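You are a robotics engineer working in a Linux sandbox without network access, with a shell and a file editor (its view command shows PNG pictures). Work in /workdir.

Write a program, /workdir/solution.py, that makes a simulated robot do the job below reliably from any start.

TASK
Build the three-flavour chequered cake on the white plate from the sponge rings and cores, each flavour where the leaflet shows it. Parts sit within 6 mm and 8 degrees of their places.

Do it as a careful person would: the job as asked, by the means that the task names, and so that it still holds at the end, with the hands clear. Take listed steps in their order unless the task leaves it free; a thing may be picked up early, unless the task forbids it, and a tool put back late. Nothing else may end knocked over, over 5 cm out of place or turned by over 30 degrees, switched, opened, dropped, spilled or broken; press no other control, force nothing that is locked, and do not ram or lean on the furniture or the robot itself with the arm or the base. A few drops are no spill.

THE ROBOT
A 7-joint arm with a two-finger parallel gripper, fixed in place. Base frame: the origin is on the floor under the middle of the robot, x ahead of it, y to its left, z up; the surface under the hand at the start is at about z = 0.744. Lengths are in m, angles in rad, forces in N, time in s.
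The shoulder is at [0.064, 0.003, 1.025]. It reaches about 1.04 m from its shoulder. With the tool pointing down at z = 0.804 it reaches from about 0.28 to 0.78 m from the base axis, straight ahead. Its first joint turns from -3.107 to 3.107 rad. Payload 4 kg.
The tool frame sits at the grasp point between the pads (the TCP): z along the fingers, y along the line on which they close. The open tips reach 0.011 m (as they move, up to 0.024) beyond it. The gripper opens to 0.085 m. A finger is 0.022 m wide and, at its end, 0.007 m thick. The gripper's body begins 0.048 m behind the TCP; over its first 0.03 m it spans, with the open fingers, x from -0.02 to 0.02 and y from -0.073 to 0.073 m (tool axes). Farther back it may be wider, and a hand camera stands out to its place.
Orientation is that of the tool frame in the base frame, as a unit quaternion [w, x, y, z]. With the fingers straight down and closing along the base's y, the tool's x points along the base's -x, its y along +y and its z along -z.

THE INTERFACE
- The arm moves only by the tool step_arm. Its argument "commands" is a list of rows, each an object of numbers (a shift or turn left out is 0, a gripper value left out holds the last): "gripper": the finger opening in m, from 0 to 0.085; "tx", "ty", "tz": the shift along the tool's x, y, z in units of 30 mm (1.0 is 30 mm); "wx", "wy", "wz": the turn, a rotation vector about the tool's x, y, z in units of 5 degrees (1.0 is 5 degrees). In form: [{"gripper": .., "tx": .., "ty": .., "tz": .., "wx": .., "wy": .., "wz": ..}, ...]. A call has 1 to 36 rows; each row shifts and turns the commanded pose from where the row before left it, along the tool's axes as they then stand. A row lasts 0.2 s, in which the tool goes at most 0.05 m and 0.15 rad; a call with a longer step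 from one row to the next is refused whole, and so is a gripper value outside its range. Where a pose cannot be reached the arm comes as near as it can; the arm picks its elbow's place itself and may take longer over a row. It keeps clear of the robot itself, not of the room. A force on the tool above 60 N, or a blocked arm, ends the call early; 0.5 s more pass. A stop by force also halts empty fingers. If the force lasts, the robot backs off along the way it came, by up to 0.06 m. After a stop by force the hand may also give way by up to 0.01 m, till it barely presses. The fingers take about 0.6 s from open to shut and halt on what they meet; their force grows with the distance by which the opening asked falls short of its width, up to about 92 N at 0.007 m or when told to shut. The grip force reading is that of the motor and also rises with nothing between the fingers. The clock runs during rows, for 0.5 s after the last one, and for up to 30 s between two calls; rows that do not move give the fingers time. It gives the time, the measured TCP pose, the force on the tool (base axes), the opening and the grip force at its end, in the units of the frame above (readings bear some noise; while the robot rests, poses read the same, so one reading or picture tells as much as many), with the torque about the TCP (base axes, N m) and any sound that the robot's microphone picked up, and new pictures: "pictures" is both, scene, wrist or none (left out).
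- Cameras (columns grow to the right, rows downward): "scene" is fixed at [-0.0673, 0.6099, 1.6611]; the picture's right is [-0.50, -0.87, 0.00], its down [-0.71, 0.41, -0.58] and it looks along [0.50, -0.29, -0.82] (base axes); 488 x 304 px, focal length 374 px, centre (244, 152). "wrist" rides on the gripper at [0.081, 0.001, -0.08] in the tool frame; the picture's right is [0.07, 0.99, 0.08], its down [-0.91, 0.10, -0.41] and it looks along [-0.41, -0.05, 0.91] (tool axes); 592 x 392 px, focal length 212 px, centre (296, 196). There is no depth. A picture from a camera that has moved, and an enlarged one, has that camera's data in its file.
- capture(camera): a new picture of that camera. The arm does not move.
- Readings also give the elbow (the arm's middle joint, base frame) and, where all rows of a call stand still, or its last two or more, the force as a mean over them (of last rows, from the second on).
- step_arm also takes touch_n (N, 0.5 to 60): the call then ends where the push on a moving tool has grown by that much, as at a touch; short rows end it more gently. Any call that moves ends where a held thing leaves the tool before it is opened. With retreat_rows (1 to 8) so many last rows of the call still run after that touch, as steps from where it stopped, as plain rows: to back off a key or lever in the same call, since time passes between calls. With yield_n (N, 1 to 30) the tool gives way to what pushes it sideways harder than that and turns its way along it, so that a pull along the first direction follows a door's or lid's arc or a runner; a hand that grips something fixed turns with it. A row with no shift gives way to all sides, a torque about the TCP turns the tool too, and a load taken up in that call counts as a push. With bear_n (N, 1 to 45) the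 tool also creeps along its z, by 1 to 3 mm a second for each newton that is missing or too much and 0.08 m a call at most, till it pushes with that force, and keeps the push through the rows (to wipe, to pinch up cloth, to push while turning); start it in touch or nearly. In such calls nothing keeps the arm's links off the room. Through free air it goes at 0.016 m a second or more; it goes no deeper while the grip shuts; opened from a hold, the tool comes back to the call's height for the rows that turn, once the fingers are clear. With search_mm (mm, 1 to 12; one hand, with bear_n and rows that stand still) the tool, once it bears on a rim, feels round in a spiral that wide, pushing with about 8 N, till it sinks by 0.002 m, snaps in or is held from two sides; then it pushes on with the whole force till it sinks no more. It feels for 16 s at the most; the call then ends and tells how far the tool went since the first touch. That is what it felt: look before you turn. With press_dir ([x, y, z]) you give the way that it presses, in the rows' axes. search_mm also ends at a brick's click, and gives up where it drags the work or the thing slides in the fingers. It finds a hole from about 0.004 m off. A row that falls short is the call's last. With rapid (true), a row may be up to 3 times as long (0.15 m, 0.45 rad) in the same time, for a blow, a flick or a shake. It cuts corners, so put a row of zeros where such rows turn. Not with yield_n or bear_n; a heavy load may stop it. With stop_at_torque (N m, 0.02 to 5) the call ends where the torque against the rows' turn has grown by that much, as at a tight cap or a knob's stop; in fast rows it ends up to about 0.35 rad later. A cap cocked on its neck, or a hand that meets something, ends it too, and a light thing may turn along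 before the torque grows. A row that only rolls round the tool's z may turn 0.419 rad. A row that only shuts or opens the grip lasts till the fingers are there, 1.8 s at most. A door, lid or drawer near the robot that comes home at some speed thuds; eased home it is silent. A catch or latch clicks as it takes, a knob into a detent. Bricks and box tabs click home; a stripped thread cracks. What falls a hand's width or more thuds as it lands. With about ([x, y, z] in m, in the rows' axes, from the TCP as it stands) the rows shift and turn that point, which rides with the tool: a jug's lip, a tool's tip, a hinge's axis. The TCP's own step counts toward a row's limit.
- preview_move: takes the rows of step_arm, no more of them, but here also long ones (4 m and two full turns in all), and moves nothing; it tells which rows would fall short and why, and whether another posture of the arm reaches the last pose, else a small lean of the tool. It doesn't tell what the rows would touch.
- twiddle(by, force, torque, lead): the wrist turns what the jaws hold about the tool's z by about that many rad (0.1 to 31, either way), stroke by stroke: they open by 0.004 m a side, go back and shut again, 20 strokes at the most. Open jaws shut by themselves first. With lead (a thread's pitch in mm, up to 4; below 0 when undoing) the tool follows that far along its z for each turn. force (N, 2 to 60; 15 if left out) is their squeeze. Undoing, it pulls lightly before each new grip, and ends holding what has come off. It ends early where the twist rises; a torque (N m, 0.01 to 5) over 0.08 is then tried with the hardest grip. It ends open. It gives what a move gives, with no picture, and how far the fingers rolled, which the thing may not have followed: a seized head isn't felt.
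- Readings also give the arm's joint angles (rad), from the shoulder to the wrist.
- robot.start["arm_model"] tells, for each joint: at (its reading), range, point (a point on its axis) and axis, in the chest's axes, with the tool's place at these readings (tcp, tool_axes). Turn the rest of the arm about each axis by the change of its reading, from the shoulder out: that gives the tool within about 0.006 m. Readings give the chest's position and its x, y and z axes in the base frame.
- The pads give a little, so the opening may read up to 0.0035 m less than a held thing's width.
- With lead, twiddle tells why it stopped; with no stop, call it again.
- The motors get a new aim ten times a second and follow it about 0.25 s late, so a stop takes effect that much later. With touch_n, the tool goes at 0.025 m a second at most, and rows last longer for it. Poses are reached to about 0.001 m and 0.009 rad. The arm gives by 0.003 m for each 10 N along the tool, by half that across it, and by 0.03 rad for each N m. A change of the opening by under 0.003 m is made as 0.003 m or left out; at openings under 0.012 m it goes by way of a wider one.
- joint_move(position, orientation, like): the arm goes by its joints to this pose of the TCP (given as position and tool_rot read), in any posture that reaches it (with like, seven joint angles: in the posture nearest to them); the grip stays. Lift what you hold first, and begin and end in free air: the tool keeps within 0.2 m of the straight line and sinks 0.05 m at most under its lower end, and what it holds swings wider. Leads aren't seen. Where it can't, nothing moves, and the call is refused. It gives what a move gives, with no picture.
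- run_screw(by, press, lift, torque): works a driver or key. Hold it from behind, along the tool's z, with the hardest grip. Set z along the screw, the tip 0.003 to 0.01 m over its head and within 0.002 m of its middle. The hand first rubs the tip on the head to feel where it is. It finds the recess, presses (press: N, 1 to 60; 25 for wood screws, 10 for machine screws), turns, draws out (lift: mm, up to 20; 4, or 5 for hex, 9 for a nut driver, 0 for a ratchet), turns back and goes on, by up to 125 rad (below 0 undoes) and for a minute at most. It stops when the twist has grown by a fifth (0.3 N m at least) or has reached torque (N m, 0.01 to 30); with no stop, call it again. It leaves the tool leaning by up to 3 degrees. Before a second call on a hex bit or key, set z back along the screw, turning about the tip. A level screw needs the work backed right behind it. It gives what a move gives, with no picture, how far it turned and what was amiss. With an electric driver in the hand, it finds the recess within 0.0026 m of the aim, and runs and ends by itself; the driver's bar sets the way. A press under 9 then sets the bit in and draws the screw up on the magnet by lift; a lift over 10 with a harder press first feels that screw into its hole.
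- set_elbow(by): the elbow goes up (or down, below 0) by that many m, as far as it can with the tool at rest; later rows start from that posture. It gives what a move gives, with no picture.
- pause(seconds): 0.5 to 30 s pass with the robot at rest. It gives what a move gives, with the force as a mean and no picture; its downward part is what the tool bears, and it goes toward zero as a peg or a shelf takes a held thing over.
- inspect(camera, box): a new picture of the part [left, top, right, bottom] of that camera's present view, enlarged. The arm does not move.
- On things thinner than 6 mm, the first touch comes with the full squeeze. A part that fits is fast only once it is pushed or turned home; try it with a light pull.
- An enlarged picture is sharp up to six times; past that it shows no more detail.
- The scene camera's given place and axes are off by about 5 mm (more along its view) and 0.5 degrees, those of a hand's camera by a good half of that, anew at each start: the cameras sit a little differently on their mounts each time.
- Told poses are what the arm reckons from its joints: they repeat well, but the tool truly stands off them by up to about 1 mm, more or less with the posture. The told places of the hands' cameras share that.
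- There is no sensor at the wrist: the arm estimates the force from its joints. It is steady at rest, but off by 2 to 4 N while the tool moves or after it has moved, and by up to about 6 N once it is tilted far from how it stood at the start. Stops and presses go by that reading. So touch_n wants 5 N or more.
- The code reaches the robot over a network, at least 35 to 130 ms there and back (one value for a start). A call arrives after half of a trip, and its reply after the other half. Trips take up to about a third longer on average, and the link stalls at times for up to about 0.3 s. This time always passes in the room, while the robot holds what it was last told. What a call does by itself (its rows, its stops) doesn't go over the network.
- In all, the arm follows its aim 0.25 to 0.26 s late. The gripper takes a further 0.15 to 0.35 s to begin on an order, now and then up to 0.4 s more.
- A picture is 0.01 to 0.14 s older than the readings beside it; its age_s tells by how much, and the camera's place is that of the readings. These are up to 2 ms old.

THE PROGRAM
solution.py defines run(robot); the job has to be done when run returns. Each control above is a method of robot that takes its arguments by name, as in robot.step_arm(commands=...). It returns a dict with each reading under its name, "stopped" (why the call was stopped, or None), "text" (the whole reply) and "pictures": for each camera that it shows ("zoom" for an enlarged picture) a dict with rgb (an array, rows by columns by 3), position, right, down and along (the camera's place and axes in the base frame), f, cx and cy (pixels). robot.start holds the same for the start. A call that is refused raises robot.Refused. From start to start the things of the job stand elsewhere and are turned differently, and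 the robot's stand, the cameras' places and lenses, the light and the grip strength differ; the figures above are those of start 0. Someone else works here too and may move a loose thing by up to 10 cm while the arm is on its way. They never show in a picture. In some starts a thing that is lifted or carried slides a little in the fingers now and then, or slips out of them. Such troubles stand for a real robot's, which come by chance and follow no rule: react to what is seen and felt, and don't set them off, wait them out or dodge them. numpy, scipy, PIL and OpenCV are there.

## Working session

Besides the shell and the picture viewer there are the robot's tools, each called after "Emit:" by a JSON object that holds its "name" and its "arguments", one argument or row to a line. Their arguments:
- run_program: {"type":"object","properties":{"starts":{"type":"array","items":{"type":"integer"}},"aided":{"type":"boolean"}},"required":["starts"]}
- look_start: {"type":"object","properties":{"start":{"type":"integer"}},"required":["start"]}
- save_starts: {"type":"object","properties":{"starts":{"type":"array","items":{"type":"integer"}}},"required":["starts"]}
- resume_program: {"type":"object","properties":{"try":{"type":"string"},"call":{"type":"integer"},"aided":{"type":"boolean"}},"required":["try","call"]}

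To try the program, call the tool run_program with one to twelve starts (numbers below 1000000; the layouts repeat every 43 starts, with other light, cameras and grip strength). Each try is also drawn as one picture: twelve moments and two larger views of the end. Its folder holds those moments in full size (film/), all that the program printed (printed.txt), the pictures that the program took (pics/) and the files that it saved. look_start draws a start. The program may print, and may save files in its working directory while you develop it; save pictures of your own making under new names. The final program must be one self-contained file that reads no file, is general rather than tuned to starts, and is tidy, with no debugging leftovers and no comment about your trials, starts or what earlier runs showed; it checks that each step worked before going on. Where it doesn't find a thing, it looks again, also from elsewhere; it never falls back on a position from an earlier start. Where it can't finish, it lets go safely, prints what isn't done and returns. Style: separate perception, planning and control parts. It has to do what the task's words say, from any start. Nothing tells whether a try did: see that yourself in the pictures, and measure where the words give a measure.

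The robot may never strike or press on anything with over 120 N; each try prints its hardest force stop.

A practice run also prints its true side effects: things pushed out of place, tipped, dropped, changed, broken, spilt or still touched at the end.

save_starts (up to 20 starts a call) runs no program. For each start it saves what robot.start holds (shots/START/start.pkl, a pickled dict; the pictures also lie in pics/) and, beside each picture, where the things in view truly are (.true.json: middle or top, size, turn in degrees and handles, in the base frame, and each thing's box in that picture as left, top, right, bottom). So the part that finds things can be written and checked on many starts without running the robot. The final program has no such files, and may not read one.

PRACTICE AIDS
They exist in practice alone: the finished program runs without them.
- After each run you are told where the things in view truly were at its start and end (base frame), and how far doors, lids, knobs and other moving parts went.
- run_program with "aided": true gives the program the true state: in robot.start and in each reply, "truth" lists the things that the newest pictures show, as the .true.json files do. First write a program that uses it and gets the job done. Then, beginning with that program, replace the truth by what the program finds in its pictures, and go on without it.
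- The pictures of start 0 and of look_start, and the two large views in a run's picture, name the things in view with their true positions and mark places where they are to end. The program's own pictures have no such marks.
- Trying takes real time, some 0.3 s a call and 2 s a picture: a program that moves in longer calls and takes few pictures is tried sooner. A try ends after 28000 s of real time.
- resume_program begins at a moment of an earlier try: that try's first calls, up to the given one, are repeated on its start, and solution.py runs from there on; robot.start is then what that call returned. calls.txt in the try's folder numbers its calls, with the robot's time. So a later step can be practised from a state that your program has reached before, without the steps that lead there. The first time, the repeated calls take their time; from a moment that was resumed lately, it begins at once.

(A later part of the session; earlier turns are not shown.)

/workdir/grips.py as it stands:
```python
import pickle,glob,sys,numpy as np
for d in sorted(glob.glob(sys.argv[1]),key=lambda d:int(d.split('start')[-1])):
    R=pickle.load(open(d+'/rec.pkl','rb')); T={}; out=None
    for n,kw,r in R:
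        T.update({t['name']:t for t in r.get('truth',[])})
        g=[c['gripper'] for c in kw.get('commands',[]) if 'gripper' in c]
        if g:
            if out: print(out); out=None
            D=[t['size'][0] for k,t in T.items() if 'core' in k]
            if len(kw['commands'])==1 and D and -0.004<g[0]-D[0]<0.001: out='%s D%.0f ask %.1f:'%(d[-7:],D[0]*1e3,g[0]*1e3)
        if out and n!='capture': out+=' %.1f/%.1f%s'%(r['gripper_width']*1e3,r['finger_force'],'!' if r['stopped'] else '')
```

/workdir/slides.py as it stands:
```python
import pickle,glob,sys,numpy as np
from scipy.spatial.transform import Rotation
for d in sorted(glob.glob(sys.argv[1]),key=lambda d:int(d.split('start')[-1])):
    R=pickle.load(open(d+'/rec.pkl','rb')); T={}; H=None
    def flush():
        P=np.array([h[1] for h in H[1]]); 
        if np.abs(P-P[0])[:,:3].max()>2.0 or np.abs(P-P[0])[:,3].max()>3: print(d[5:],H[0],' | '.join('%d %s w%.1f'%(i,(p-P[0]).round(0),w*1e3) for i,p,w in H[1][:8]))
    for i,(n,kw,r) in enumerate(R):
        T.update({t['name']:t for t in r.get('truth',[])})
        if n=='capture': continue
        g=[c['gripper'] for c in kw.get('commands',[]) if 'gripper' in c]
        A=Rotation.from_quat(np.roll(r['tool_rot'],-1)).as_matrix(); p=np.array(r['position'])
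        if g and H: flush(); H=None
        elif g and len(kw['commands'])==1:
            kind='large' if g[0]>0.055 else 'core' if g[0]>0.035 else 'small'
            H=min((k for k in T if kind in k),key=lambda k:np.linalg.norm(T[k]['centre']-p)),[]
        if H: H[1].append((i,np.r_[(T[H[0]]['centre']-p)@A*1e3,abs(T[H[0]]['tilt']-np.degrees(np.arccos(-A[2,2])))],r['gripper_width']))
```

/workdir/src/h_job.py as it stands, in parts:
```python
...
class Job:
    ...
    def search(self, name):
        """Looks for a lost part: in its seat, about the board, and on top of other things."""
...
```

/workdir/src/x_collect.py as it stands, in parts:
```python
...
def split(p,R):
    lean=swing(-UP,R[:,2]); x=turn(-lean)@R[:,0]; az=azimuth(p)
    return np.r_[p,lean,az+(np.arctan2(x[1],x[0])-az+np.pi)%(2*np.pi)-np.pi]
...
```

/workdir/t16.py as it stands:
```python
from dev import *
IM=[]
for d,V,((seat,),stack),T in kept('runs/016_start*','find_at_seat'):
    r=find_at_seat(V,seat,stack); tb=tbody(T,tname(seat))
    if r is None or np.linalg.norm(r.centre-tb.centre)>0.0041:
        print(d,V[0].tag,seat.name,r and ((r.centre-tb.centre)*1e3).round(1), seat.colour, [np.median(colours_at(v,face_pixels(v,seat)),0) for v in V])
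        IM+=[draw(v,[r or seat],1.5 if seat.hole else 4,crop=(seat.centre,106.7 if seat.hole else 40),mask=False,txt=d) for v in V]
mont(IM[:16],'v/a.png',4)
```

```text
start 18: the program ran to its end; ended at 363 s after 244 calls; force stops 0; side effects: none; picture: runs/018_start18/film.png
truly, at the start (base frame, m): cake plate middle [0.755, -0.015, 0.763], turned -163.0 degrees; large lemon sponge ring middle [0.738, 0.245, 0.769], turned -153.0 degrees; small cherry sponge ring middle [0.595, 0.162, 0.769], turned -170.0 degrees; cocoa sponge core middle [0.548, 0.02, 0.769], turned -143.0 degrees; large cherry sponge ring middle [0.745, -0.195, 0.769], turned 12.0 degrees; small cocoa sponge ring middle [0.619, -0.372, 0.769], turned 174.0 degrees; lemon sponge core middle [0.533, -0.096, 0.769], turned -134.0 degrees; large cocoa sponge ring middle [0.527, 0.292, 0.769], turned 94.0 degrees; small lemon sponge ring middle [0.533, -0.195, 0.769], turned -165.0 degrees; cherry sponge core middle [0.541, -0.3, 0.769], turned 152.0 degrees
truly, at the end (base frame, m): cake plate middle [0.755, -0.015, 0.763], turned -163.0 degrees; large lemon sponge ring middle [0.755, -0.015, 0.779], turned -175.0 degrees; large cherry sponge ring middle [0.755, -0.015, 0.805], turned 27.0 degrees; large cocoa sponge ring middle [0.756, -0.015, 0.831], turned 60.0 degrees; small lemon sponge ring middle [0.756, -0.015, 0.831], turned -144.0 degrees; cherry sponge core middle [0.756, -0.015, 0.831], turned 180.0 degrees; olive work board middle [0.665, -0.007, 0.748], turned -89.0 degrees
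                                                                                                                                                                                                                                                                                                                                                                                                                                                                                                                                                                                                                                                                                                                                                                                                                                                                                                                                                                                                                                                                                                                                                                                                                                                                                                                                                                                                                                                                                                                                                                                                                                                                                                                                                                                                                                                                                                                                                                                                                                                                                                                                                                                                                                                                                                                                                                                                                                                    
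SUM 363s cpu 25 real 326 !126 the cocoa core is not where it was | The cake is built. le,ch,co,ch,co,le,co,le,ch | TRUE xy<=1.0 z<=0.8 tilt<=0

start 19: the program ran to its end; ended at 366 s after 231 calls; force stops 0; side effects: none; picture: runs/018_start19/film.png
truly, at the start (base frame, m): cake plate middle [0.679, 0.18, 0.767], turned -98.0 degrees; large lemon sponge ring middle [0.679, 0.366, 0.773], turned 117.0 degrees; small cherry sponge ring middle [0.475, 0.305, 0.773], turned -102.0 degrees; cocoa sponge core middle [0.527, 0.15, 0.773], turned 44.0 degrees; large cherry sponge ring middle [0.532, 0.548, 0.773], turned 172.0 degrees; small cocoa sponge ring middle [0.504, -0.034, 0.773], turned -124.0 degrees; lemon sponge core middle [0.492, 0.083, 0.773], turned 45.0 degrees; large cocoa sponge ring middle [0.664, -0.032, 0.773], turned -58.0 degrees; small lemon sponge ring middle [0.533, -0.17, 0.773], turned 115.0 degrees; cherry sponge core middle [0.683, -0.188, 0.773], turned -174.0 degrees; olive work board middle [0.625, 0.167, 0.75], turned -92.0 degrees
truly, at the end (base frame, m): cake plate middle [0.679, 0.18, 0.767], turned -98.0 degrees; large lemon sponge ring middle [0.679, 0.18, 0.783], turned 102.0 degrees; large cherry sponge ring middle [0.679, 0.18, 0.81], turned 139.0 degrees; large cocoa sponge ring middle [0.678, 0.18, 0.837], turned -38.0 degrees; small lemon sponge ring middle [0.678, 0.18, 0.837], turned 151.0 degrees; cherry sponge core middle [0.679, 0.18, 0.837], turned -141.0 degrees; olive work board middle [0.625, 0.167, 0.75], turned -92.0 degrees
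                                                                                                                                                                                                                                                                                                                                                                                                                                                                                                                                                                                                                                                                                                                                                                                                                                                                                                                                                                                                                                                                                                                                                                                                                                                                                                                                                                                                                                                                                                                                                                                                                                                                                                                                                                                                                                                                                                                                                                                                                                                                                                                                                                                                                                                                                                                                                                                                                                                                                              
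SUM 366s cpu 23 real 321 The cake is built. le,ch,co,ch,co,le,co,le,ch | TRUE xy<=1.4 z<=0.5 tilt<=0

start 20: the program ran to its end; ended at 371 s after 244 calls; force stops 0; side effects: none; picture: runs/018_start20/film.png
truly, at the start (base frame, m): cake plate middle [0.575, 0.138, 0.759], turned -77.0 degrees; large lemon sponge ring middle [0.587, 0.314, 0.764], turned 165.0 degrees; small cherry sponge ring middle [0.509, -0.024, 0.764], turned -164.0 degrees; cocoa sponge core middle [0.454, 0.064, 0.764], turned 96.0 degrees; large cherry sponge ring middle [0.344, 0.433, 0.764], turned -56.0 degrees; small cocoa sponge ring middle [0.546, -0.245, 0.764], turned -62.0 degrees; lemon sponge core middle [0.755, -0.155, 0.764], turned -27.0 degrees; large cocoa sponge ring middle [0.65, -0.068, 0.764], turned -110.0 degrees; small lemon sponge ring middle [0.38, 0.264, 0.764], turned -64.0 degrees; cherry sponge core middle [0.451, -0.184, 0.764], turned 177.0 degrees; olive work board middle [0.55, 0.125, 0.743], turned -80.0 degrees
truly, at the end (base frame, m): cake plate middle [0.575, 0.138, 0.759], turned -77.0 degrees; large lemon sponge ring middle [0.575, 0.138, 0.772], turned 150.0 degrees; large cherry sponge ring middle [0.575, 0.139, 0.796], turned -98.0 degrees; large cocoa sponge ring middle [0.576, 0.137, 0.819], turned -88.0 degrees; small lemon sponge ring middle [0.575, 0.137, 0.819], turned -89.0 degrees; cherry sponge core middle [0.575, 0.137, 0.819], turned -144.0 degrees; olive work board middle [0.55, 0.125, 0.743], turned -80.0 degrees
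                                                                                                                                                                                                                                                                                                                                                                                                                                                                                                                                                                                                                                                                                                                                                                                                                                                                                                                                                                                                                                                                                                                                                                                                                                                                                                                                                                                                                                                                                                                                                                                                                                                                                                                                                                                                                                                                                                                                                                                                                                                                                                                                                                                                                                                                                                                                                                                                                                              
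SUM 371s cpu 25 real 336 !256 the cocoa large ring is not where it was | The cake is built. le,ch,co,ch,co,le,co,le,ch | TRUE xy<=1.4 z<=0.7 tilt<=0

start 21: the program ran to its end; ended at 353 s after 231 calls; force stops 0; side effects: none; picture: runs/018_start21/film.png
truly, at the start (base frame, m): cake plate middle [0.626, -0.039, 0.774], turned -85.0 degrees; large lemon sponge ring middle [0.673, 0.125, 0.779], turned -19.0 degrees; small cherry sponge ring middle [0.471, -0.367, 0.779], turned 33.0 degrees; cocoa sponge core middle [0.473, -0.089, 0.779], turned 134.0 degrees; large cherry sponge ring middle [0.535, 0.326, 0.779], turned -35.0 degrees; small cocoa sponge ring middle [0.466, 0.114, 0.779], turned -70.0 degrees; lemon sponge core middle [0.696, -0.399, 0.779], turned -173.0 degrees; large cocoa sponge ring middle [0.62, -0.225, 0.779], turned 33.0 degrees; small lemon sponge ring middle [0.447, -0.173, 0.779], turned -156.0 degrees; cherry sponge core middle [0.464, 0.026, 0.779], turned 41.0 degrees; olive work board middle [0.586, -0.044, 0.758], turned -94.0 degrees
truly, at the end (base frame, m): cake plate middle [0.626, -0.039, 0.774], turned -85.0 degrees; large lemon sponge ring middle [0.625, -0.039, 0.788], turned -35.0 degrees; large cherry sponge ring middle [0.625, -0.038, 0.814], turned -74.0 degrees; large cocoa sponge ring middle [0.626, -0.039, 0.839], turned 51.0 degrees; small lemon sponge ring middle [0.626, -0.038, 0.839], turned -136.0 degrees; cherry sponge core middle [0.626, -0.039, 0.839], turned 35.0 degrees; olive work board middle [0.586, -0.044, 0.758], turned -94.0 degrees
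                                                                                                                                                                                                                                                                                                                                                                                                                                                                                                                                                                                                                                                                                                                                                                                                                                                                                                                                                                                                                                                                                                                                                                                                                                                                                                                                                                                                                                                                                                                                                                                                                                                                                                                                                                                                                                                                                                                                                                                                                                                                                                                                                                                                                                                                                                                                                                                                                                                                                              
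SUM 353s cpu 23 real 310 The cake is built. le,ch,co,ch,co,le,co,le,ch | TRUE xy<=1.4 z<=0.6 tilt<=0

start 22: the program ran to its end; ended at 381 s after 244 calls; force stops 0; side effects: none; picture: runs/018_start22/film.png
truly, at the start (base frame, m): cake plate middle [0.678, 0.135, 0.763], turned -73.0 degrees; large cocoa sponge ring middle [0.726, -0.036, 0.769], turned 123.0 degrees; small lemon sponge ring middle [0.546, -0.06, 0.769], turned 178.0 degrees; cherry sponge core middle [0.522, 0.102, 0.769], turned 74.0 degrees; large lemon sponge ring middle [0.71, 0.36, 0.769], turned -10.0 degrees; small cherry sponge ring middle [0.483, 0.313, 0.769], turned 111.0 degrees; cocoa sponge core middle [0.56, 0.36, 0.769], turned 63.0 degrees; large cherry sponge ring middle [0.505, 0.486, 0.768], turned -144.0 degrees; small cocoa sponge ring middle [0.604, -0.246, 0.769], turned -38.0 degrees; lemon sponge core middle [0.8, -0.204, 0.769], turned 53.0 degrees; olive work board middle [0.633, 0.118, 0.748], turned -85.0 degrees
truly, at the end (base frame, m): cake plate middle [0.678, 0.135, 0.763], turned -73.0 degrees; large cocoa sponge ring middle [0.678, 0.135, 0.778], turned 138.0 degrees; large lemon sponge ring middle [0.678, 0.135, 0.802], turned -30.0 degrees; large cherry sponge ring middle [0.677, 0.135, 0.827], turned -178.0 degrees; small cocoa sponge ring middle [0.678, 0.135, 0.827], turned 0.0 degrees; lemon sponge core middle [0.678, 0.134, 0.827], turned 79.0 degrees; olive work board middle [0.633, 0.118, 0.748], turned -85.0 degrees
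                                                                                                                                                                                                                                                                                                                                                                                                                                                                                                                                                                                                                                                                                                                                                                                                                                                                                                                                                                                                                                                                                                                                                                                                                                                                                                                                                                                                                                                                                                                                                                                                                                                                                                                                                                                                                                                                                                                                                                                                                                                                                                                                                                                                                                                                                                                                                                                                                      
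SUM 381s cpu 27 real 342 !164 the lemon large ring is not where it was | la t14 p5 | co t0 p15 | The cake is built. co,le,ch,le,ch,co,ch,co,le | TRUE xy<=1.0 z<=0.6 tilt<=0

start 23: the program ran to its end; ended at 348 s after 235 calls; force stops 0; side effects: none; picture: runs/018_start23/film.png
truly, at the start (base frame, m): cake plate middle [0.702, 0.027, 0.773], turned -112.0 degrees; large lemon sponge ring middle [0.716, -0.135, 0.778], turned 124.0 degrees; small cherry sponge ring middle [0.534, 0.171, 0.778], turned 57.0 degrees; cocoa sponge core middle [0.524, -0.126, 0.778], turned 75.0 degrees; large cherry sponge ring middle [0.731, 0.403, 0.778], turned -80.0 degrees; small cocoa sponge ring middle [0.595, -0.296, 0.778], turned 77.0 degrees; lemon sponge core middle [0.558, 0.014, 0.778], turned 34.0 degrees; large cocoa sponge ring middle [0.736, 0.24, 0.778], turned -97.0 degrees; small lemon sponge ring middle [0.483, -0.234, 0.776], turned -103.0 degrees; cherry sponge core middle [0.555, 0.089, 0.778], turned 39.0 degrees; olive work board middle [0.67, 0.043, 0.758], turned -96.0 degrees
truly, at the end (base frame, m): cake plate middle [0.702, 0.027, 0.773], turned -112.0 degrees; large lemon sponge ring middle [0.702, 0.028, 0.787], turned 138.0 degrees; large cherry sponge ring middle [0.702, 0.027, 0.81], turned -109.0 degrees; large cocoa sponge ring middle [0.701, 0.027, 0.834], turned -113.0 degrees; small lemon sponge ring middle [0.702, 0.026, 0.834], turned -92.0 degrees; cherry sponge core middle [0.702, 0.026, 0.834], turned 31.0 degrees; olive work board middle [0.67, 0.043, 0.758], turned -96.0 degrees
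                                                                                                                                                                                                                                                                                                                                                                                                                                                                                                                                                                                                                                                                                                                                                                                                                                                                                                                                                                                                                                                                                                                                                                                                                                                                                                                                                                                                                                                                                                                                                                                                                                                                                                                                                                                                                                                                                                                                                                                                                                                                                                                                                                                                                                                                                                                                                                                                                                                                      
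SUM 348s cpu 24 real 327 la t0 p15 | sm t23 p5 | The cake is built. le,ch,co,ch,co,le,co,le,ch | TRUE xy<=1.4 z<=0.3 tilt<=0

start 24: the program ran to its end; ended at 372 s after 244 calls; force stops 0; side effects: none; picture: runs/018_start24/film.png
truly, at the start (base frame, m): cake plate middle [0.635, 0.124, 0.769], turned -97.0 degrees; large cocoa sponge ring middle [0.713, 0.354, 0.775], turned 174.0 degrees; small lemon sponge ring middle [0.428, -0.046, 0.775], turned 170.0 degrees; cherry sponge core middle [0.483, 0.086, 0.775], turned -64.0 degrees; large lemon sponge ring middle [0.508, 0.444, 0.775], turned 53.0 degrees; small cherry sponge ring middle [0.405, -0.172, 0.775], turned 168.0 degrees; cocoa sponge core middle [0.448, 0.213, 0.775], turned 138.0 degrees; large cherry sponge ring middle [0.655, -0.099, 0.775], turned -64.0 degrees; small cocoa sponge ring middle [0.455, 0.322, 0.775], turned 97.0 degrees; lemon sponge core middle [0.628, -0.227, 0.775], turned -93.0 degrees; olive work board middle [0.588, 0.14, 0.753], turned -96.0 degrees
truly, at the end (base frame, m): cake plate middle [0.635, 0.124, 0.769], turned -97.0 degrees; large cocoa sponge ring middle [0.634, 0.124, 0.784], turned 161.0 degrees; large lemon sponge ring middle [0.634, 0.124, 0.811], turned 20.0 degrees; large cherry sponge ring middle [0.636, 0.124, 0.837], turned -42.0 degrees; small cocoa sponge ring middle [0.636, 0.124, 0.837], turned 70.0 degrees; lemon sponge core middle [0.636, 0.125, 0.837], turned -57.0 degrees; olive work board middle [0.588, 0.14, 0.753], turned -96.0 degrees
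                                                                                                                                                                                                                                                                                                                                                                                                                                                                                                                                                                                                                                                                                                                                                                                                                                                                                                                                                                                                                                                                                                                                                                                                                                                                                                                                                                                                                                                                                                                                                                                                                                                                                                                                                                                                                                                                                                                                                                                                                                                                                                                                                                                                                                                                                                                                                                                                                                               
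SUM 372s cpu 25 real 347 !69 the cocoa large ring is not where it was | The cake is built. co,le,ch,le,ch,co,ch,co,le | TRUE xy<=2.0 z<=0.5 tilt<=0
```

```bash
cd /workdir && export OMP_NUM_THREADS=1 OPENBLAS_NUM_THREADS=1; cat > seats.py <<'E'
import sys,re,glob,numpy as np
for f in glob.glob(sys.argv[1]+'/printed.txt'):
  for l in open(f):
    if 'keeps_its' in l and 'False' in l: print(f,l)
    if 'find_at_seat' not in l: continue
    m=re.search(r'err \[(.*?)\].*sup (\S+) tilt (\d+)/.*seat \[(.*?)\]',l)
    if not m or np.linalg.norm([float(x) for x in m[4].split()])>2.5 or int(m[3])>6 or float(m[2])<0.58: print(f[5:16],l.strip()[19:])
E
python3 seats.py 'runs/018_start*'; python3 slides.py 'runs/018_start*' 2>/dev/null; python3 grips.py 'runs/018_start*' | awk '{print $1,$4,$5,$NF}' | tr '\n' ';'; sed -i 's/016_start/018_start/; s/>0.0041/>0.003/' t16.py; python3 t16.py
```

```text
018_start18  cocoa sponge core err [-0.  -1.8  2.9] sup 0.65 tilt 0/0 off seat [ 0.1 -1.8  3.2]
018_start18  cherry sponge core err [ 0.6 -2.   2.8] sup 0.71 tilt 0/0 off seat [ 0.3 -1.9  2.4]
018_start15  cocoa sponge core err [-1.  -0.3  4.6] sup 0.69 tilt 0/0 off seat [0.1 0.  4.1]
018_start15  cocoa sponge core err [-1.3  0.5  3.1] sup 0.67 tilt 0/0 off seat [-0.1  1.1  2.6]
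018_start22  cocoa sponge core err [ 0.1 -0.4  3.2] sup 0.53 tilt 0/0 off seat [-0.5 -1.7  2.9]
018_start16  cocoa sponge core err [ 1.  -1.9  3.5] sup 0.72 tilt 0/0 off seat [ 0.  -1.5  3. ]
018_start21  cocoa sponge core err [-1.1 -1.4  3.8] sup 0.65 tilt 0/0 off seat [ 0.  -1.5  3.2]
018_start21  cherry sponge core err [-0.5 -0.8  2.6] sup 0.75 tilt 0/0 off seat [ 0.4 -2.   2.1]
018_start24  cocoa sponge core err [-0.6  0.6  2.6] sup 0.70 tilt 0/0 off seat [0.1 1.6 3.5]
018_start23  cocoa sponge core err [ 1.1 -0.8  3.1] sup 0.67 tilt 0/0 off seat [-0.2 -1.3  2.9]
018_start20  cocoa sponge core err [ 0.1 -1.4  3.2] sup 0.65 tilt 0/0 off seat [ 0.6 -1.   2.6]
018_start15 lemon sponge core 223 [0. 0. 0. 0.] w41.5 | 224 [0. 0. 0. 0.] w41.5 | 225 [-0. -0. -0.  0.] w41.5 | 227 [-1.  0. -1.  7.] w41.5 | 229 [-1.  0. -1.  7.] w41.5 | 230 [-1. -1. -1.  5.] w41.5
018_start17 cherry sponge core 217 [0. 0. 0. 0.] w43.5 | 218 [0. 0. 0. 0.] w43.5 | 219 [ 0. -0.  0.  0.] w43.5 | 221 [ 0.  0. -0.  0.] w43.5 | 223 [ 0.  0. -0.  0.] w43.5 | 224 [ 0. -0.  0. -3.] w43.5
start15 41.0: 41.5/1.1 41.5/0.8;start15 41.0: 41.3/0.8 41.3/0.5;start15 41.0: 41.5/0.6 41.5/0.3;start16 44.6: 44.5/0.7 44.5/0.9;start16 44.6: 45.6/0.6 45.6/0.3;start16 44.6: 45.2/0.5 45.2/0.7;start17 42.9: 43.2/1.0 43.2/0.7;start17 42.9: 43.5/0.4 43.5/0.6;start17 42.9: 43.5/1.0 43.5/1.2;start18 45.1: 45.6/0.9 45.6/0.7;start18 45.1: 45.6/0.8 45.6/0.8;start18 45.1: 45.6/1.1 45.6/0.9;start19 46.4: 46.4/1.0 46.4/1.1;start19 46.4: 46.4/0.5 46.4/0.4;start19 46.4: 46.4/0.6 46.4/0.2;start20 40.0: 40.3/2.1 40.3/1.3;start20 40.0: 40.3/1.2 40.3/1.8;start20 40.0: 40.3/1.8 40.3/0.9;start21 43.3: 43.7/1.4 43.7/0.6;start21 43.3: 43.2/0.5 43.2/1.1;start21 43.3: 43.7/0.5 43.7/1.2;start22 42.6: 43.5/0.5 43.5/0.8;start22 42.6: 42.9/0.8 42.9/0.6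;start22 42.6: 43.2/1.1 42.9/0.3;start23 40.4: 40.6/0.7 40.6/0.4;start23 40.4: 41.0/0.7 41.0/0.6;start23 40.4: 40.6/0.0! 41.0/0.3;start23 40.4: 39.4/2.7 39.4/1.4;start24 45.1: 45.2/1.3 45.2/0.7;start24 45.1: 45.5/1.4 45.5/1.2;start24 45.1: 45.2/1.3 45.2/1.1;018_start15 158 ('core', 'cocoa') [-1.  -0.3  4.6] [111.55957   62.777344  22.      ] [array([106.21875,  62.34375,  21.65039], dtype=float32), array([109.54443 ,  64.328125,  22.568848], dtype=float32)]
018_start15 166 ('core', 'cocoa') [-1.2  0.5  3.1] [108.9751    63.        21.979004] [array([114.39844 ,  67.109375,  24.256836], dtype=float32), array([119.10156 ,  70.203125,  25.343262], dtype=float32)]
018_start16 89 ('core', 'cocoa') [ 1.  -1.9  3.5] [83.50391  52.021484 20.416016] [array([92.69678 , 57.036133, 22.769531], dtype=float32), array([94.62158 , 58.621582, 23.671875], dtype=float32)]
018_start18 102 ('core', 'cocoa') [ 0.  -1.8  2.9] [113.149414  64.94141   30.078125] [array([115.84619 ,  64.8916  ,  30.733398], dtype=float32), array([127.359375,  71.828125,  34.529297], dtype=float32)]
018_start18 240 ('core', 'cherry') [ 0.5 -2.1  2.7] [234.7998  108.72705 115.87207] [array([220.44922, 111.06445, 124.26221], dtype=float32), array([234.5127  , 107.66211 , 115.637695], dtype=float32)]
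018_start20 89 ('core', 'cocoa') [ 0.2 -1.4  3.1] [106.63867  76.85449  35.45117] [array([91.80762 , 66.16943 , 30.293945], dtype=float32), array([111.583984,  79.9292  ,  38.21875 ], dtype=float32)]
018_start21 89 ('core', 'cocoa') [-1.1 -1.4  3.8] [80.68359  57.851562  9.142578] [array([78.49414, 56.95117,  9.75293], dtype=float32), array([93.640625, 68.09668 , 12.996094], dtype=float32)]
018_start22 171 ('core', 'cocoa') [ 0.1 -0.4  3.2] [76.3418   49.66992  12.717285] [array([86.07031 , 55.942383, 15.755371], dtype=float32), array([79.53125 , 51.458496, 13.267578], dtype=float32)]
018_start23 89 ('core', 'cocoa') [ 1.1 -0.8  3.1] [130.38525   99.0625    26.949219] [array([151.66016 , 115.993164,  34.04785 ], dtype=float32), array([126.20508 ,  95.68945 ,  26.085938], dtype=float32)]
```

View /workdir/v/a.png

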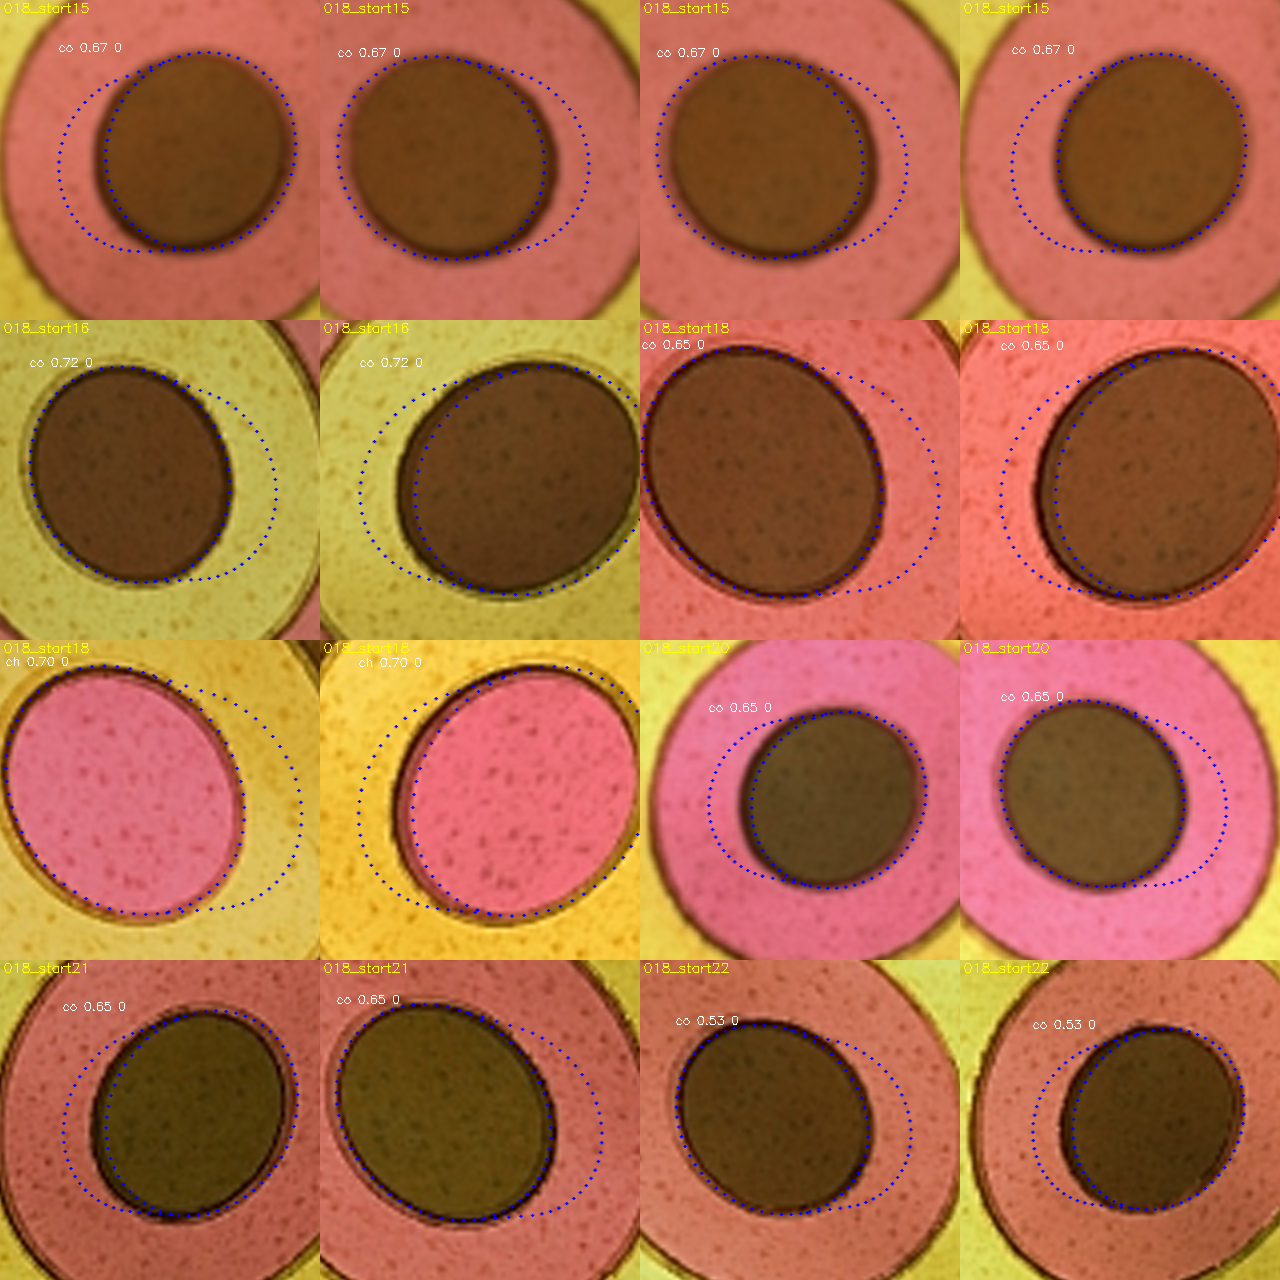

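```bash
cd /workdir && ls && wc -l src/*.py && cat mk.sh && cat src/a_head.py src/b_view.py
```

```text
__pycache__
col.pkl
conv14.py
conv15.py
dev.py
ds.py
ed.py
grips.py
l1.py
leafrect.pkl
leafviews.pkl
lib_base.py
m1.py
m2.py
m3.py
m4.py
mk.sh
mont.py
ov.py
pics
runs
sb.sh
seats.py
shots
slides.py
solution.py
src
start0
t1.py
t10.py
t11.py
t12.py
t13.py
t14.py
t15.py
t16.py
t17.py
t18.py
t2.py
t3.py
t4.py
t5.py
t6.py
t7.py
t8.py
t9.py
tr.py
v
  138 src/a_head.py
  108 src/aided_build.py
  273 src/b_view.py
  328 src/c_find.py
  120 src/d_leaf.py
   98 src/e_scene.py
  274 src/f_plan.py
  104 src/g_arm.py
  345 src/h_job.py
   67 src/x_base.py
   91 src/x_collect.py
   75 src/z_debug.py
 2021 total
#!/bin/sh
# mk.sh            -> final program;  mk.sh debug [extra files] -> with the debugging wrapper
cd /workdir
if [ "$1" = debug ]; then shift; cat src/[a-h]_*.py "$@" src/z_debug.py > solution.py; else cat src/[a-h]_*.py > solution.py; fi
python3 -m py_compile solution.py && python3 -m pyflakes solution.py 2>/dev/null; awk 'length>100{print FILENAME": "FNR}' src/[a-h]_*.py; wc -l solution.py
"""Builds the three-flavour chequered cake on the white plate, as the leaflet shows it.

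The file has five parts: geometry, perception (pictures to poses and flavours), planning
(poses to grasps), control (grasps to rows for the arm) and the job that ties them together.
Lengths are in metres and angles in radians, in the robot's base frame.
"""
from contextlib import suppress
from copy import copy
from dataclasses import dataclass, field, replace
from itertools import product
from typing import NamedTuple

import cv2
import numpy as np
from scipy.optimize import linear_sum_assignment
from scipy.spatial.transform import Rotation

# ======================================================================================
# Geometry
# ======================================================================================

UP = np.array([0.0, 0.0, 1.0])
KINDS = ("large ring", "small ring", "core")
FLAVOURS = ("cocoa", "lemon", "cherry")

# Outer radius, inner radius and height at scale 1. Of the plate only the rim is modelled.
SHAPES = {
    "large ring": (0.069, 0.0461, 0.025),
    "small ring": (0.0452, 0.0231, 0.025),
    "core": (0.02215, 0.0, 0.025),
    "plate": (0.0863, 0.0, 0.003),
}
CHAMFER = 0.0013
RIM_OVER_BOARD = 0.013
RIM_OVER_PLATE_FLOOR = 0.004
BOARD_THICKNESS = 0.0175
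COUNTER_LEVEL = 0.744  # a first guess only


def unit(vectors):
    return vectors / np.maximum(np.linalg.norm(vectors, axis=-1, keepdims=True), 1e-12)


def turn(rotation_vector):
    return Rotation.from_rotvec(rotation_vector).as_matrix()


def turn_vector(matrix):
    return Rotation.from_matrix(matrix).as_rotvec()


def angle(a, b):
    return float(np.arccos(np.clip(a @ b, -1, 1)))


def swing(a, b):
    """The rotation vector that takes direction a to direction b by the shortest way."""
    return unit(np.cross(a, b)) * angle(a, b)


def level_direction(heading):
    return np.array([np.cos(heading), np.sin(heading), 0.0])


def level_distance(a, b):
    return float(np.linalg.norm((a - b)[:2]))


def tip_length(opening):
    """How far the fingertips reach beyond the TCP; they swing on an arc as the jaws move."""
    return np.sqrt(0.0572 ** 2 - (opening / 2 - 0.005) ** 2) - 0.0327


class Pose(NamedTuple):
    """A pose of the tool; the columns of `axes` are its x, y and z."""
    position: np.ndarray
    axes: np.ndarray

    def shifted(self, shift):
        return Pose(self.position + shift, self.axes)

    def to_base(self, points):
        return self.position + points @ self.axes.T

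    def inverse(self):
        return Pose(-self.position @ self.axes, self.axes.T)


@dataclass(eq=False)
class Body:
    """A ring, a core or the plate's rim, and what a picture told about it."""
    kind: str
    centre: np.ndarray
    scale: float = 1.0
    axis: np.ndarray = field(default_factory=UP.copy)
    support: float = 0.0
    colour: np.ndarray = None
    flavour: str = None

    @property
    def name(self):
        return self.kind, self.flavour

    @property
    def radius(self):
        return SHAPES[self.kind][0] * self.scale

    @property
    def hole(self):
        return SHAPES[self.kind][1] * self.scale

    @property
    def height(self):
        return SHAPES[self.kind][2] * self.scale

    @property
    def tilt(self):
        return float(np.arccos(min(1.0, abs(self.axis[2]))))

    def shifted(self, shift):
        return replace(self, centre=self.centre + shift)

    def carried(self, pose):
        return replace(self, centre=pose.to_base(self.centre), axis=pose.axes @ self.axis)

    def distance(self, points):
        """The distance of points from the surface, below zero inside."""
        offset = points - self.centre
        along = offset @ self.axis
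        across = np.sqrt(np.maximum((offset ** 2).sum(-1) - along ** 2, 0))
        radial = across - self.radius
        if self.hole:
            radial = np.maximum(radial, self.hole - across)
        axial = np.abs(along) - self.height / 2
        outside = np.hypot(np.maximum(radial, 0), np.maximum(axial, 0))
        return outside + np.minimum(np.maximum(radial, axial), 0)


# ======================================================================================
# Perception
# ======================================================================================

class View:
    """A picture of the wrist camera, with a mask of what the hand hides in it."""

    def __init__(self, picture, tool, opening, mount_error):
        self.rgb = picture["rgb"].astype(np.float32)
        self.eye = np.array(picture["position"], float)
        self.axes = np.array([picture["right"], picture["down"], picture["along"]], float)
        self.focal = picture["f"]
        self.middle = np.array([picture["cx"], picture["cy"]]) - 0.5
        self.tool = tool
        self.correct(mount_error)
        self.clear = np.zeros(self.rgb.shape[:2], np.uint8)
        self.clear[2:-2, 2:-2] = 1
        self._hide_hand(opening)

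    def correct(self, error):
        """Shifts and turns the camera by six numbers, given in its own axes."""
        self.eye = self.eye + error[:3] @ self.axes
        self.axes = turn(-error[3:]) @ self.axes

    def project(self, points):
        local = (points - self.eye) @ self.axes.T
        return self.middle + self.focal * local[..., :2] / np.maximum(local[..., 2:], 1e-3)

    def sample(self, pixels):
        """The colours at a two-dimensional array of pixel positions."""
        return cv2.remap(self.rgb, pixels.astype(np.float32), None, cv2.INTER_LINEAR,
                         borderMode=cv2.BORDER_REPLICATE)

    def shows(self, pixels):
        limit = np.array(self.clear.shape[::-1]) - 1
        index = np.clip(np.rint(pixels), 0, limit).astype(int)
        return self.clear[index[..., 1], index[..., 0]] > 0

    def without(self, bodies):
        """This view with some bodies masked out, to measure what lies behind them."""
        view = copy(self)
        view.clear = self.clear.copy()
        for body in bodies:
            frame = facing_frame(body, self.eye)
            covered = self._hull(np.vstack([circle(body, frame, body.radius + 0.002, side)
                                            for side in (1, -1)]))
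            if body.hole:
                top, bottom = (self._hull(circle(body, frame, body.hole - 0.002, side))
                               for side in (1, -1))
                covered &= ~(top & bottom)
            view.clear[covered] = 0
        return view

    def _hide_hand(self, opening):
        pad, tip = opening / 2, tip_length(opening)
        # Cuts through a finger: half width along x, inner and outer y, and z.
        fingertip = [(0.013, pad - 0.003, pad + 0.009, tip + 0.002),
                     (0.013, pad - 0.002, pad + 0.016, tip - 0.012),
                     (0.013, pad - 0.002, pad + 0.016, tip - 0.04)]
        linkage = [(0.021, pad + 0.001, pad + 0.033, tip - 0.038),
                   (0.022, 0.005, 0.078, -0.07), (0.022, 0.005, 0.078, -0.085)]
        palm = [(0.038, 0.0, 0.04, -0.068), (0.038, 0.0, 0.04, -0.085)]
        for cuts, side in product((fingertip, linkage, palm), (1, -1)):
            corners = np.array([(sign * x, side * y, z) for x, *ys, z in cuts
                                for y in ys for sign in (1, -1)])
            self.clear[self._hull(self.tool.to_base(corners))] = 0

    def _hull(self, points):
        pixels = np.clip(np.rint(self.project(points)), -5000, 5000).astype(np.int32)
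        return cv2.fillConvexPoly(np.zeros_like(self.clear), cv2.convexHull(pixels), 1) > 0


# ---- Fitting a body's outline to the edges in a picture -------------------------------

ROUND = np.linspace(0, 2 * np.pi, 60, endpoint=False)
COS, SIN = np.cos(ROUND), np.sin(ROUND)
CLEAR_EDGE = 0.03  # relative change of colour per pixel


def facing_frame(body, eye):
    """Rows x, y, z of the body's frame in which the eye lies at y = 0 and x, z > 0."""
    sight = eye - body.centre
    z = body.axis if sight @ body.axis > 0 else -body.axis
    y = unit(np.cross(z, sight + [1e-7, 2e-7, 0]))
    return np.array([np.cross(y, z), y, z])


def circle(body, frame, radius, side):
    """Points round the face that is turned to the eye (side 1) or away from it (-1)."""
    local = np.c_[radius * COS, radius * SIN, np.full_like(COS, side * body.height / 2)]
    return body.centre + local @ frame


def outline(body, eye):
    """Points on the edges that the eye sees, their directions, and how sharp they are."""
    frame = facing_frame(body, eye)
    out, _, over = frame @ (eye - body.centre)
    half, chamfer = body.height / 2, CHAMFER * body.scale
    tangents = np.c_[-SIN, COS, 0 * COS]
    pieces = []
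    for radius, outward in [(body.radius, 1), (body.hole, -1)][:2 if body.hole else 1]:
        facing = outward * (out * COS - radius)
        wall_seen = facing > 0
        flat_sight = np.abs(facing) > over - half
        for side in (1, -1):
            # The slope of the line of sight decides which border of the chamfer shows.
            crease = wall_seen & (side > 0)
            inset = chamfer * (flat_sight & ~crease)
            r, z = radius - outward * inset, side * (half - chamfer + inset)
            seen = wall_seen | (side > 0)
            if body.kind == "plate":
                seen &= ~crease
            if side < 0 and outward < 0:
                share = body.height / (over + half)
                seen &= np.hypot(r * COS + share * (out - r * COS), (1 - share) * r * SIN) < radius
            sharpness = np.where(crease, 0.4, 1.0)
            pieces.append(np.c_[r * COS, r * SIN, z, tangents, sharpness][seen])
    if out > 1.5 * body.radius and body.kind != "plate":
        x = body.radius ** 2 / out
        y = np.sqrt(body.radius ** 2 - x ** 2)
        pieces.append([(x, side * y, z * half, 0, 0, 1, 1)
                       for side in (1, -1) for z in (-0.6, -0.2, 0.2, 0.6)])
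    table = np.vstack(pieces)
    return body.centre + table[:, :3] @ frame, table[:, 3:6] @ frame, table[:, 6]


class Edges(NamedTuple):
    """The edges that were found beside a body's outline."""
    points: np.ndarray    # on the body
    slopes: np.ndarray    # pixels across the outline for each metre that a point shifts
    offsets: np.ndarray   # pixels from the outline to the edge
    weights: np.ndarray
    extent: float         # how much of the outline shows
    support: float        # the share of that which lies on a clear edge


def in_sight(points, eye, others):
    """Which points no other body hides from the eye."""
    rays = points[:, None] + np.geomspace(0.003, 0.1, 14)[:, None] * unit(eye - points)[:, None]
    free = np.ones(len(points), bool)
    for other in others:
        free &= other.distance(rays).min(1) > -0.0005
    return free


def find_edges(view, body, reach, others=()):
    """Looks for the strongest edge within `reach` pixels of each point of the outline."""
    points, tangents, sharpness = outline(body, view.eye)
    pixels = view.project(points)
    shown = view.shows(pixels)
    if others:
        shown &= in_sight(points, view.eye, others)
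    if shown.sum() < 8:
        return Edges(points[:0], points[:0], sharpness[:0], sharpness[:0], 0.0, 0.0)
    points, tangents, sharpness, pixels = (a[shown] for a in (points, tangents, sharpness, pixels))
    along = unit(view.project(points + 1e-4 * tangents) - pixels)
    across = along[:, ::-1] * [1, -1]

    steps = np.arange(-reach - 1.5, reach + 1.6, 0.5)
    lines = pixels[:, None] + steps[:, None] * across[:, None]
    colours = sum(view.sample(lines + k * along[:, None]) for k in (-1.5, 0, 1.5)) / 3
    change = (colours[:, 4:] + colours[:, 3:-1] - colours[:, 1:-3] - colours[:, :-4]) / 3
    mean = cv2.blur(colours, (9, 1))[:, 2:-2] + 12
    # Shadows and grain change the brightness only, so that counts less than a change of hue.
    brightness = np.linalg.norm(mean, axis=2)
    shading = (change * mean).sum(2) / brightness
    strength = np.sqrt(np.maximum((change ** 2).sum(2) - 0.88 * shading ** 2, 0))
    strength /= brightness.mean(1, keepdims=True)

    before, here, after = strength[:, :-2], strength[:, 1:-1], strength[:, 2:]
    steps = steps[3:-3]
    peaks = here * ((here >= before) & (here > after) & view.shows(lines[:, 3:-3]))
    best = np.argmax(np.sqrt(peaks) * np.exp(-0.5 * (steps / reach) ** 2), axis=1)
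    at = np.arange(len(best)), best
    bend = np.maximum(2 * here[at] - before[at] - after[at], 1e-6)
    offsets = steps[best] + np.clip(0.25 * (after[at] - before[at]) / bend, -0.25, 0.25)
    weights = sharpness * np.minimum(peaks[at] / CLEAR_EDGE, 1) ** 2

    depth = (points - view.eye) @ view.axes[2]
    radial = (across * (pixels - view.middle)).sum(1)
    slopes = np.c_[view.focal * across, -radial] @ view.axes / depth[:, None]
    leeway = np.maximum(1.0, 0.0008 * view.focal / depth)
    support = (weights * np.exp(-(offsets / leeway) ** 2)).sum() / sharpness.sum()
    return Edges(points, slopes, offsets, weights, sharpness.sum(), support)


def joint_support(found):
    """The support of several outlines together; a short stretch alone proves little."""
    extent = sum(edges.extent for edges in found)
    return float(sum(edges.extent * edges.support for edges in found) / max(extent, 20))


def body_slopes(body, edges):
    """How the outline's pixels follow a shift and a turn of the body."""
    return np.c_[edges.slopes, np.cross(edges.points - body.centre, edges.slopes)]


def robust_step(slopes, found, reach, drift, slack):
    """A least-squares step that discounts outliers and holds `drift` within about `slack`."""
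    slopes = np.vstack(slopes)
    offsets = np.concatenate([edges.offsets for edges in found])
    weights = np.concatenate([edges.weights for edges in found])
    step, stiffness = np.zeros(len(slack)), 1 / np.square(slack)
    for spread in (1.5 * reach, 0.75 * reach, 0.5 * reach):
        trust = weights / (1 + ((offsets - slopes @ step) / spread) ** 2) ** 2
        step = np.linalg.solve(slopes.T @ (slopes * trust[:, None]) + np.diag(stiffness),
                               slopes.T @ (trust * offsets) - stiffness * drift)
    return step


def fit(views, guess, others, reaches, rise, tilt):
    """Moves a body onto its edges; `rise` and `tilt` tell how unsure its height and tilt are."""
    body, slack = guess, [0.02, 0.02, rise, tilt, tilt, tilt]
    for reach in reaches:
        found = [find_edges(view, body, reach, others) for view in views]
        drift = np.r_[body.centre - guess.centre, swing(guess.axis, body.axis)]
        step = robust_step([body_slopes(body, edges) for edges in found], found, reach, drift,
                           slack)
        body = replace(body, centre=body.centre + step[:3], axis=turn(step[3:]) @ body.axis)
    return replace(body, support=joint_support([find_edges(view, body, 3, others)
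                                                for view in views]))


def fit_stack(views, bodies, shift):
    """Slides a stack of bodies, as one, onto its edges. Gives its shift and the support."""
    for reach in (8, 5, 3, 3):
        moved = [body.shifted(shift) for body in bodies]
        found = [find_edges(view, body, reach, [other for other in moved if other is not body])
                 for view, body in product(views, moved)]
        shift = shift + robust_step([edges.slopes for edges in found], found, reach, np.zeros(3),
                                    [0.01, 0.01, 1e-6])
    return shift, joint_support(found)


def calibrate(views, bodies):
    """Fits the bodies, their common scale and the camera's mount to all views at once.

    The bodies and views are changed in place; the change of the mount is returned.
    """
    slack = np.concatenate([[0.05], [0.003] * 3, [0.006] * 3]
                           + [[0.02] * 3 + [0.3] * 3] * len(bodies)
                           + [[0.0003] * 3 + [0.0007] * 3] * len(views))
    total = np.zeros(len(slack))
    blocks = [slice(start, start + 6) for start in range(1, len(slack), 6)]
    mount, of_body, of_view = blocks[0], blocks[1:1 + len(bodies)], blocks[1 + len(bodies):]
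    for index, reach in enumerate((7, 6, 5, 4, 3, 3, 3, 2, 2)):
        tables, found = [], []
        for (body, body_block), (view, view_block) in product(zip(bodies, of_body),
                                                              zip(views, of_view)):
            edges = find_edges(view, body, reach)
            if index > 3 and edges.support < 0.4:
                continue  # the body stood elsewhere when this picture was taken
            slopes = np.zeros((len(edges.points), len(slack)))
            slopes[:, 0] = (edges.slopes * (edges.points - body.centre)).sum(1)
            slopes[:, body_block] = body_slopes(body, edges)
            slopes[:, mount] = slopes[:, view_block] = -np.c_[
                edges.slopes @ view.axes.T,
                np.cross(edges.points - view.eye, edges.slopes) @ view.axes.T]
            tables.append(slopes)
            found.append(edges)
        if not found:
            break
        step = robust_step(tables, found, reach, total, slack)
        total += step
        for body, block in zip(bodies, of_body):
            body.scale *= 1 + step[0]
            body.centre = body.centre + step[block][:3]
            body.axis = turn(step[block][3:]) @ body.axis
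        for view, block in zip(views, of_view):
            view.correct(step[mount] + step[block])
    return total[mount]
```

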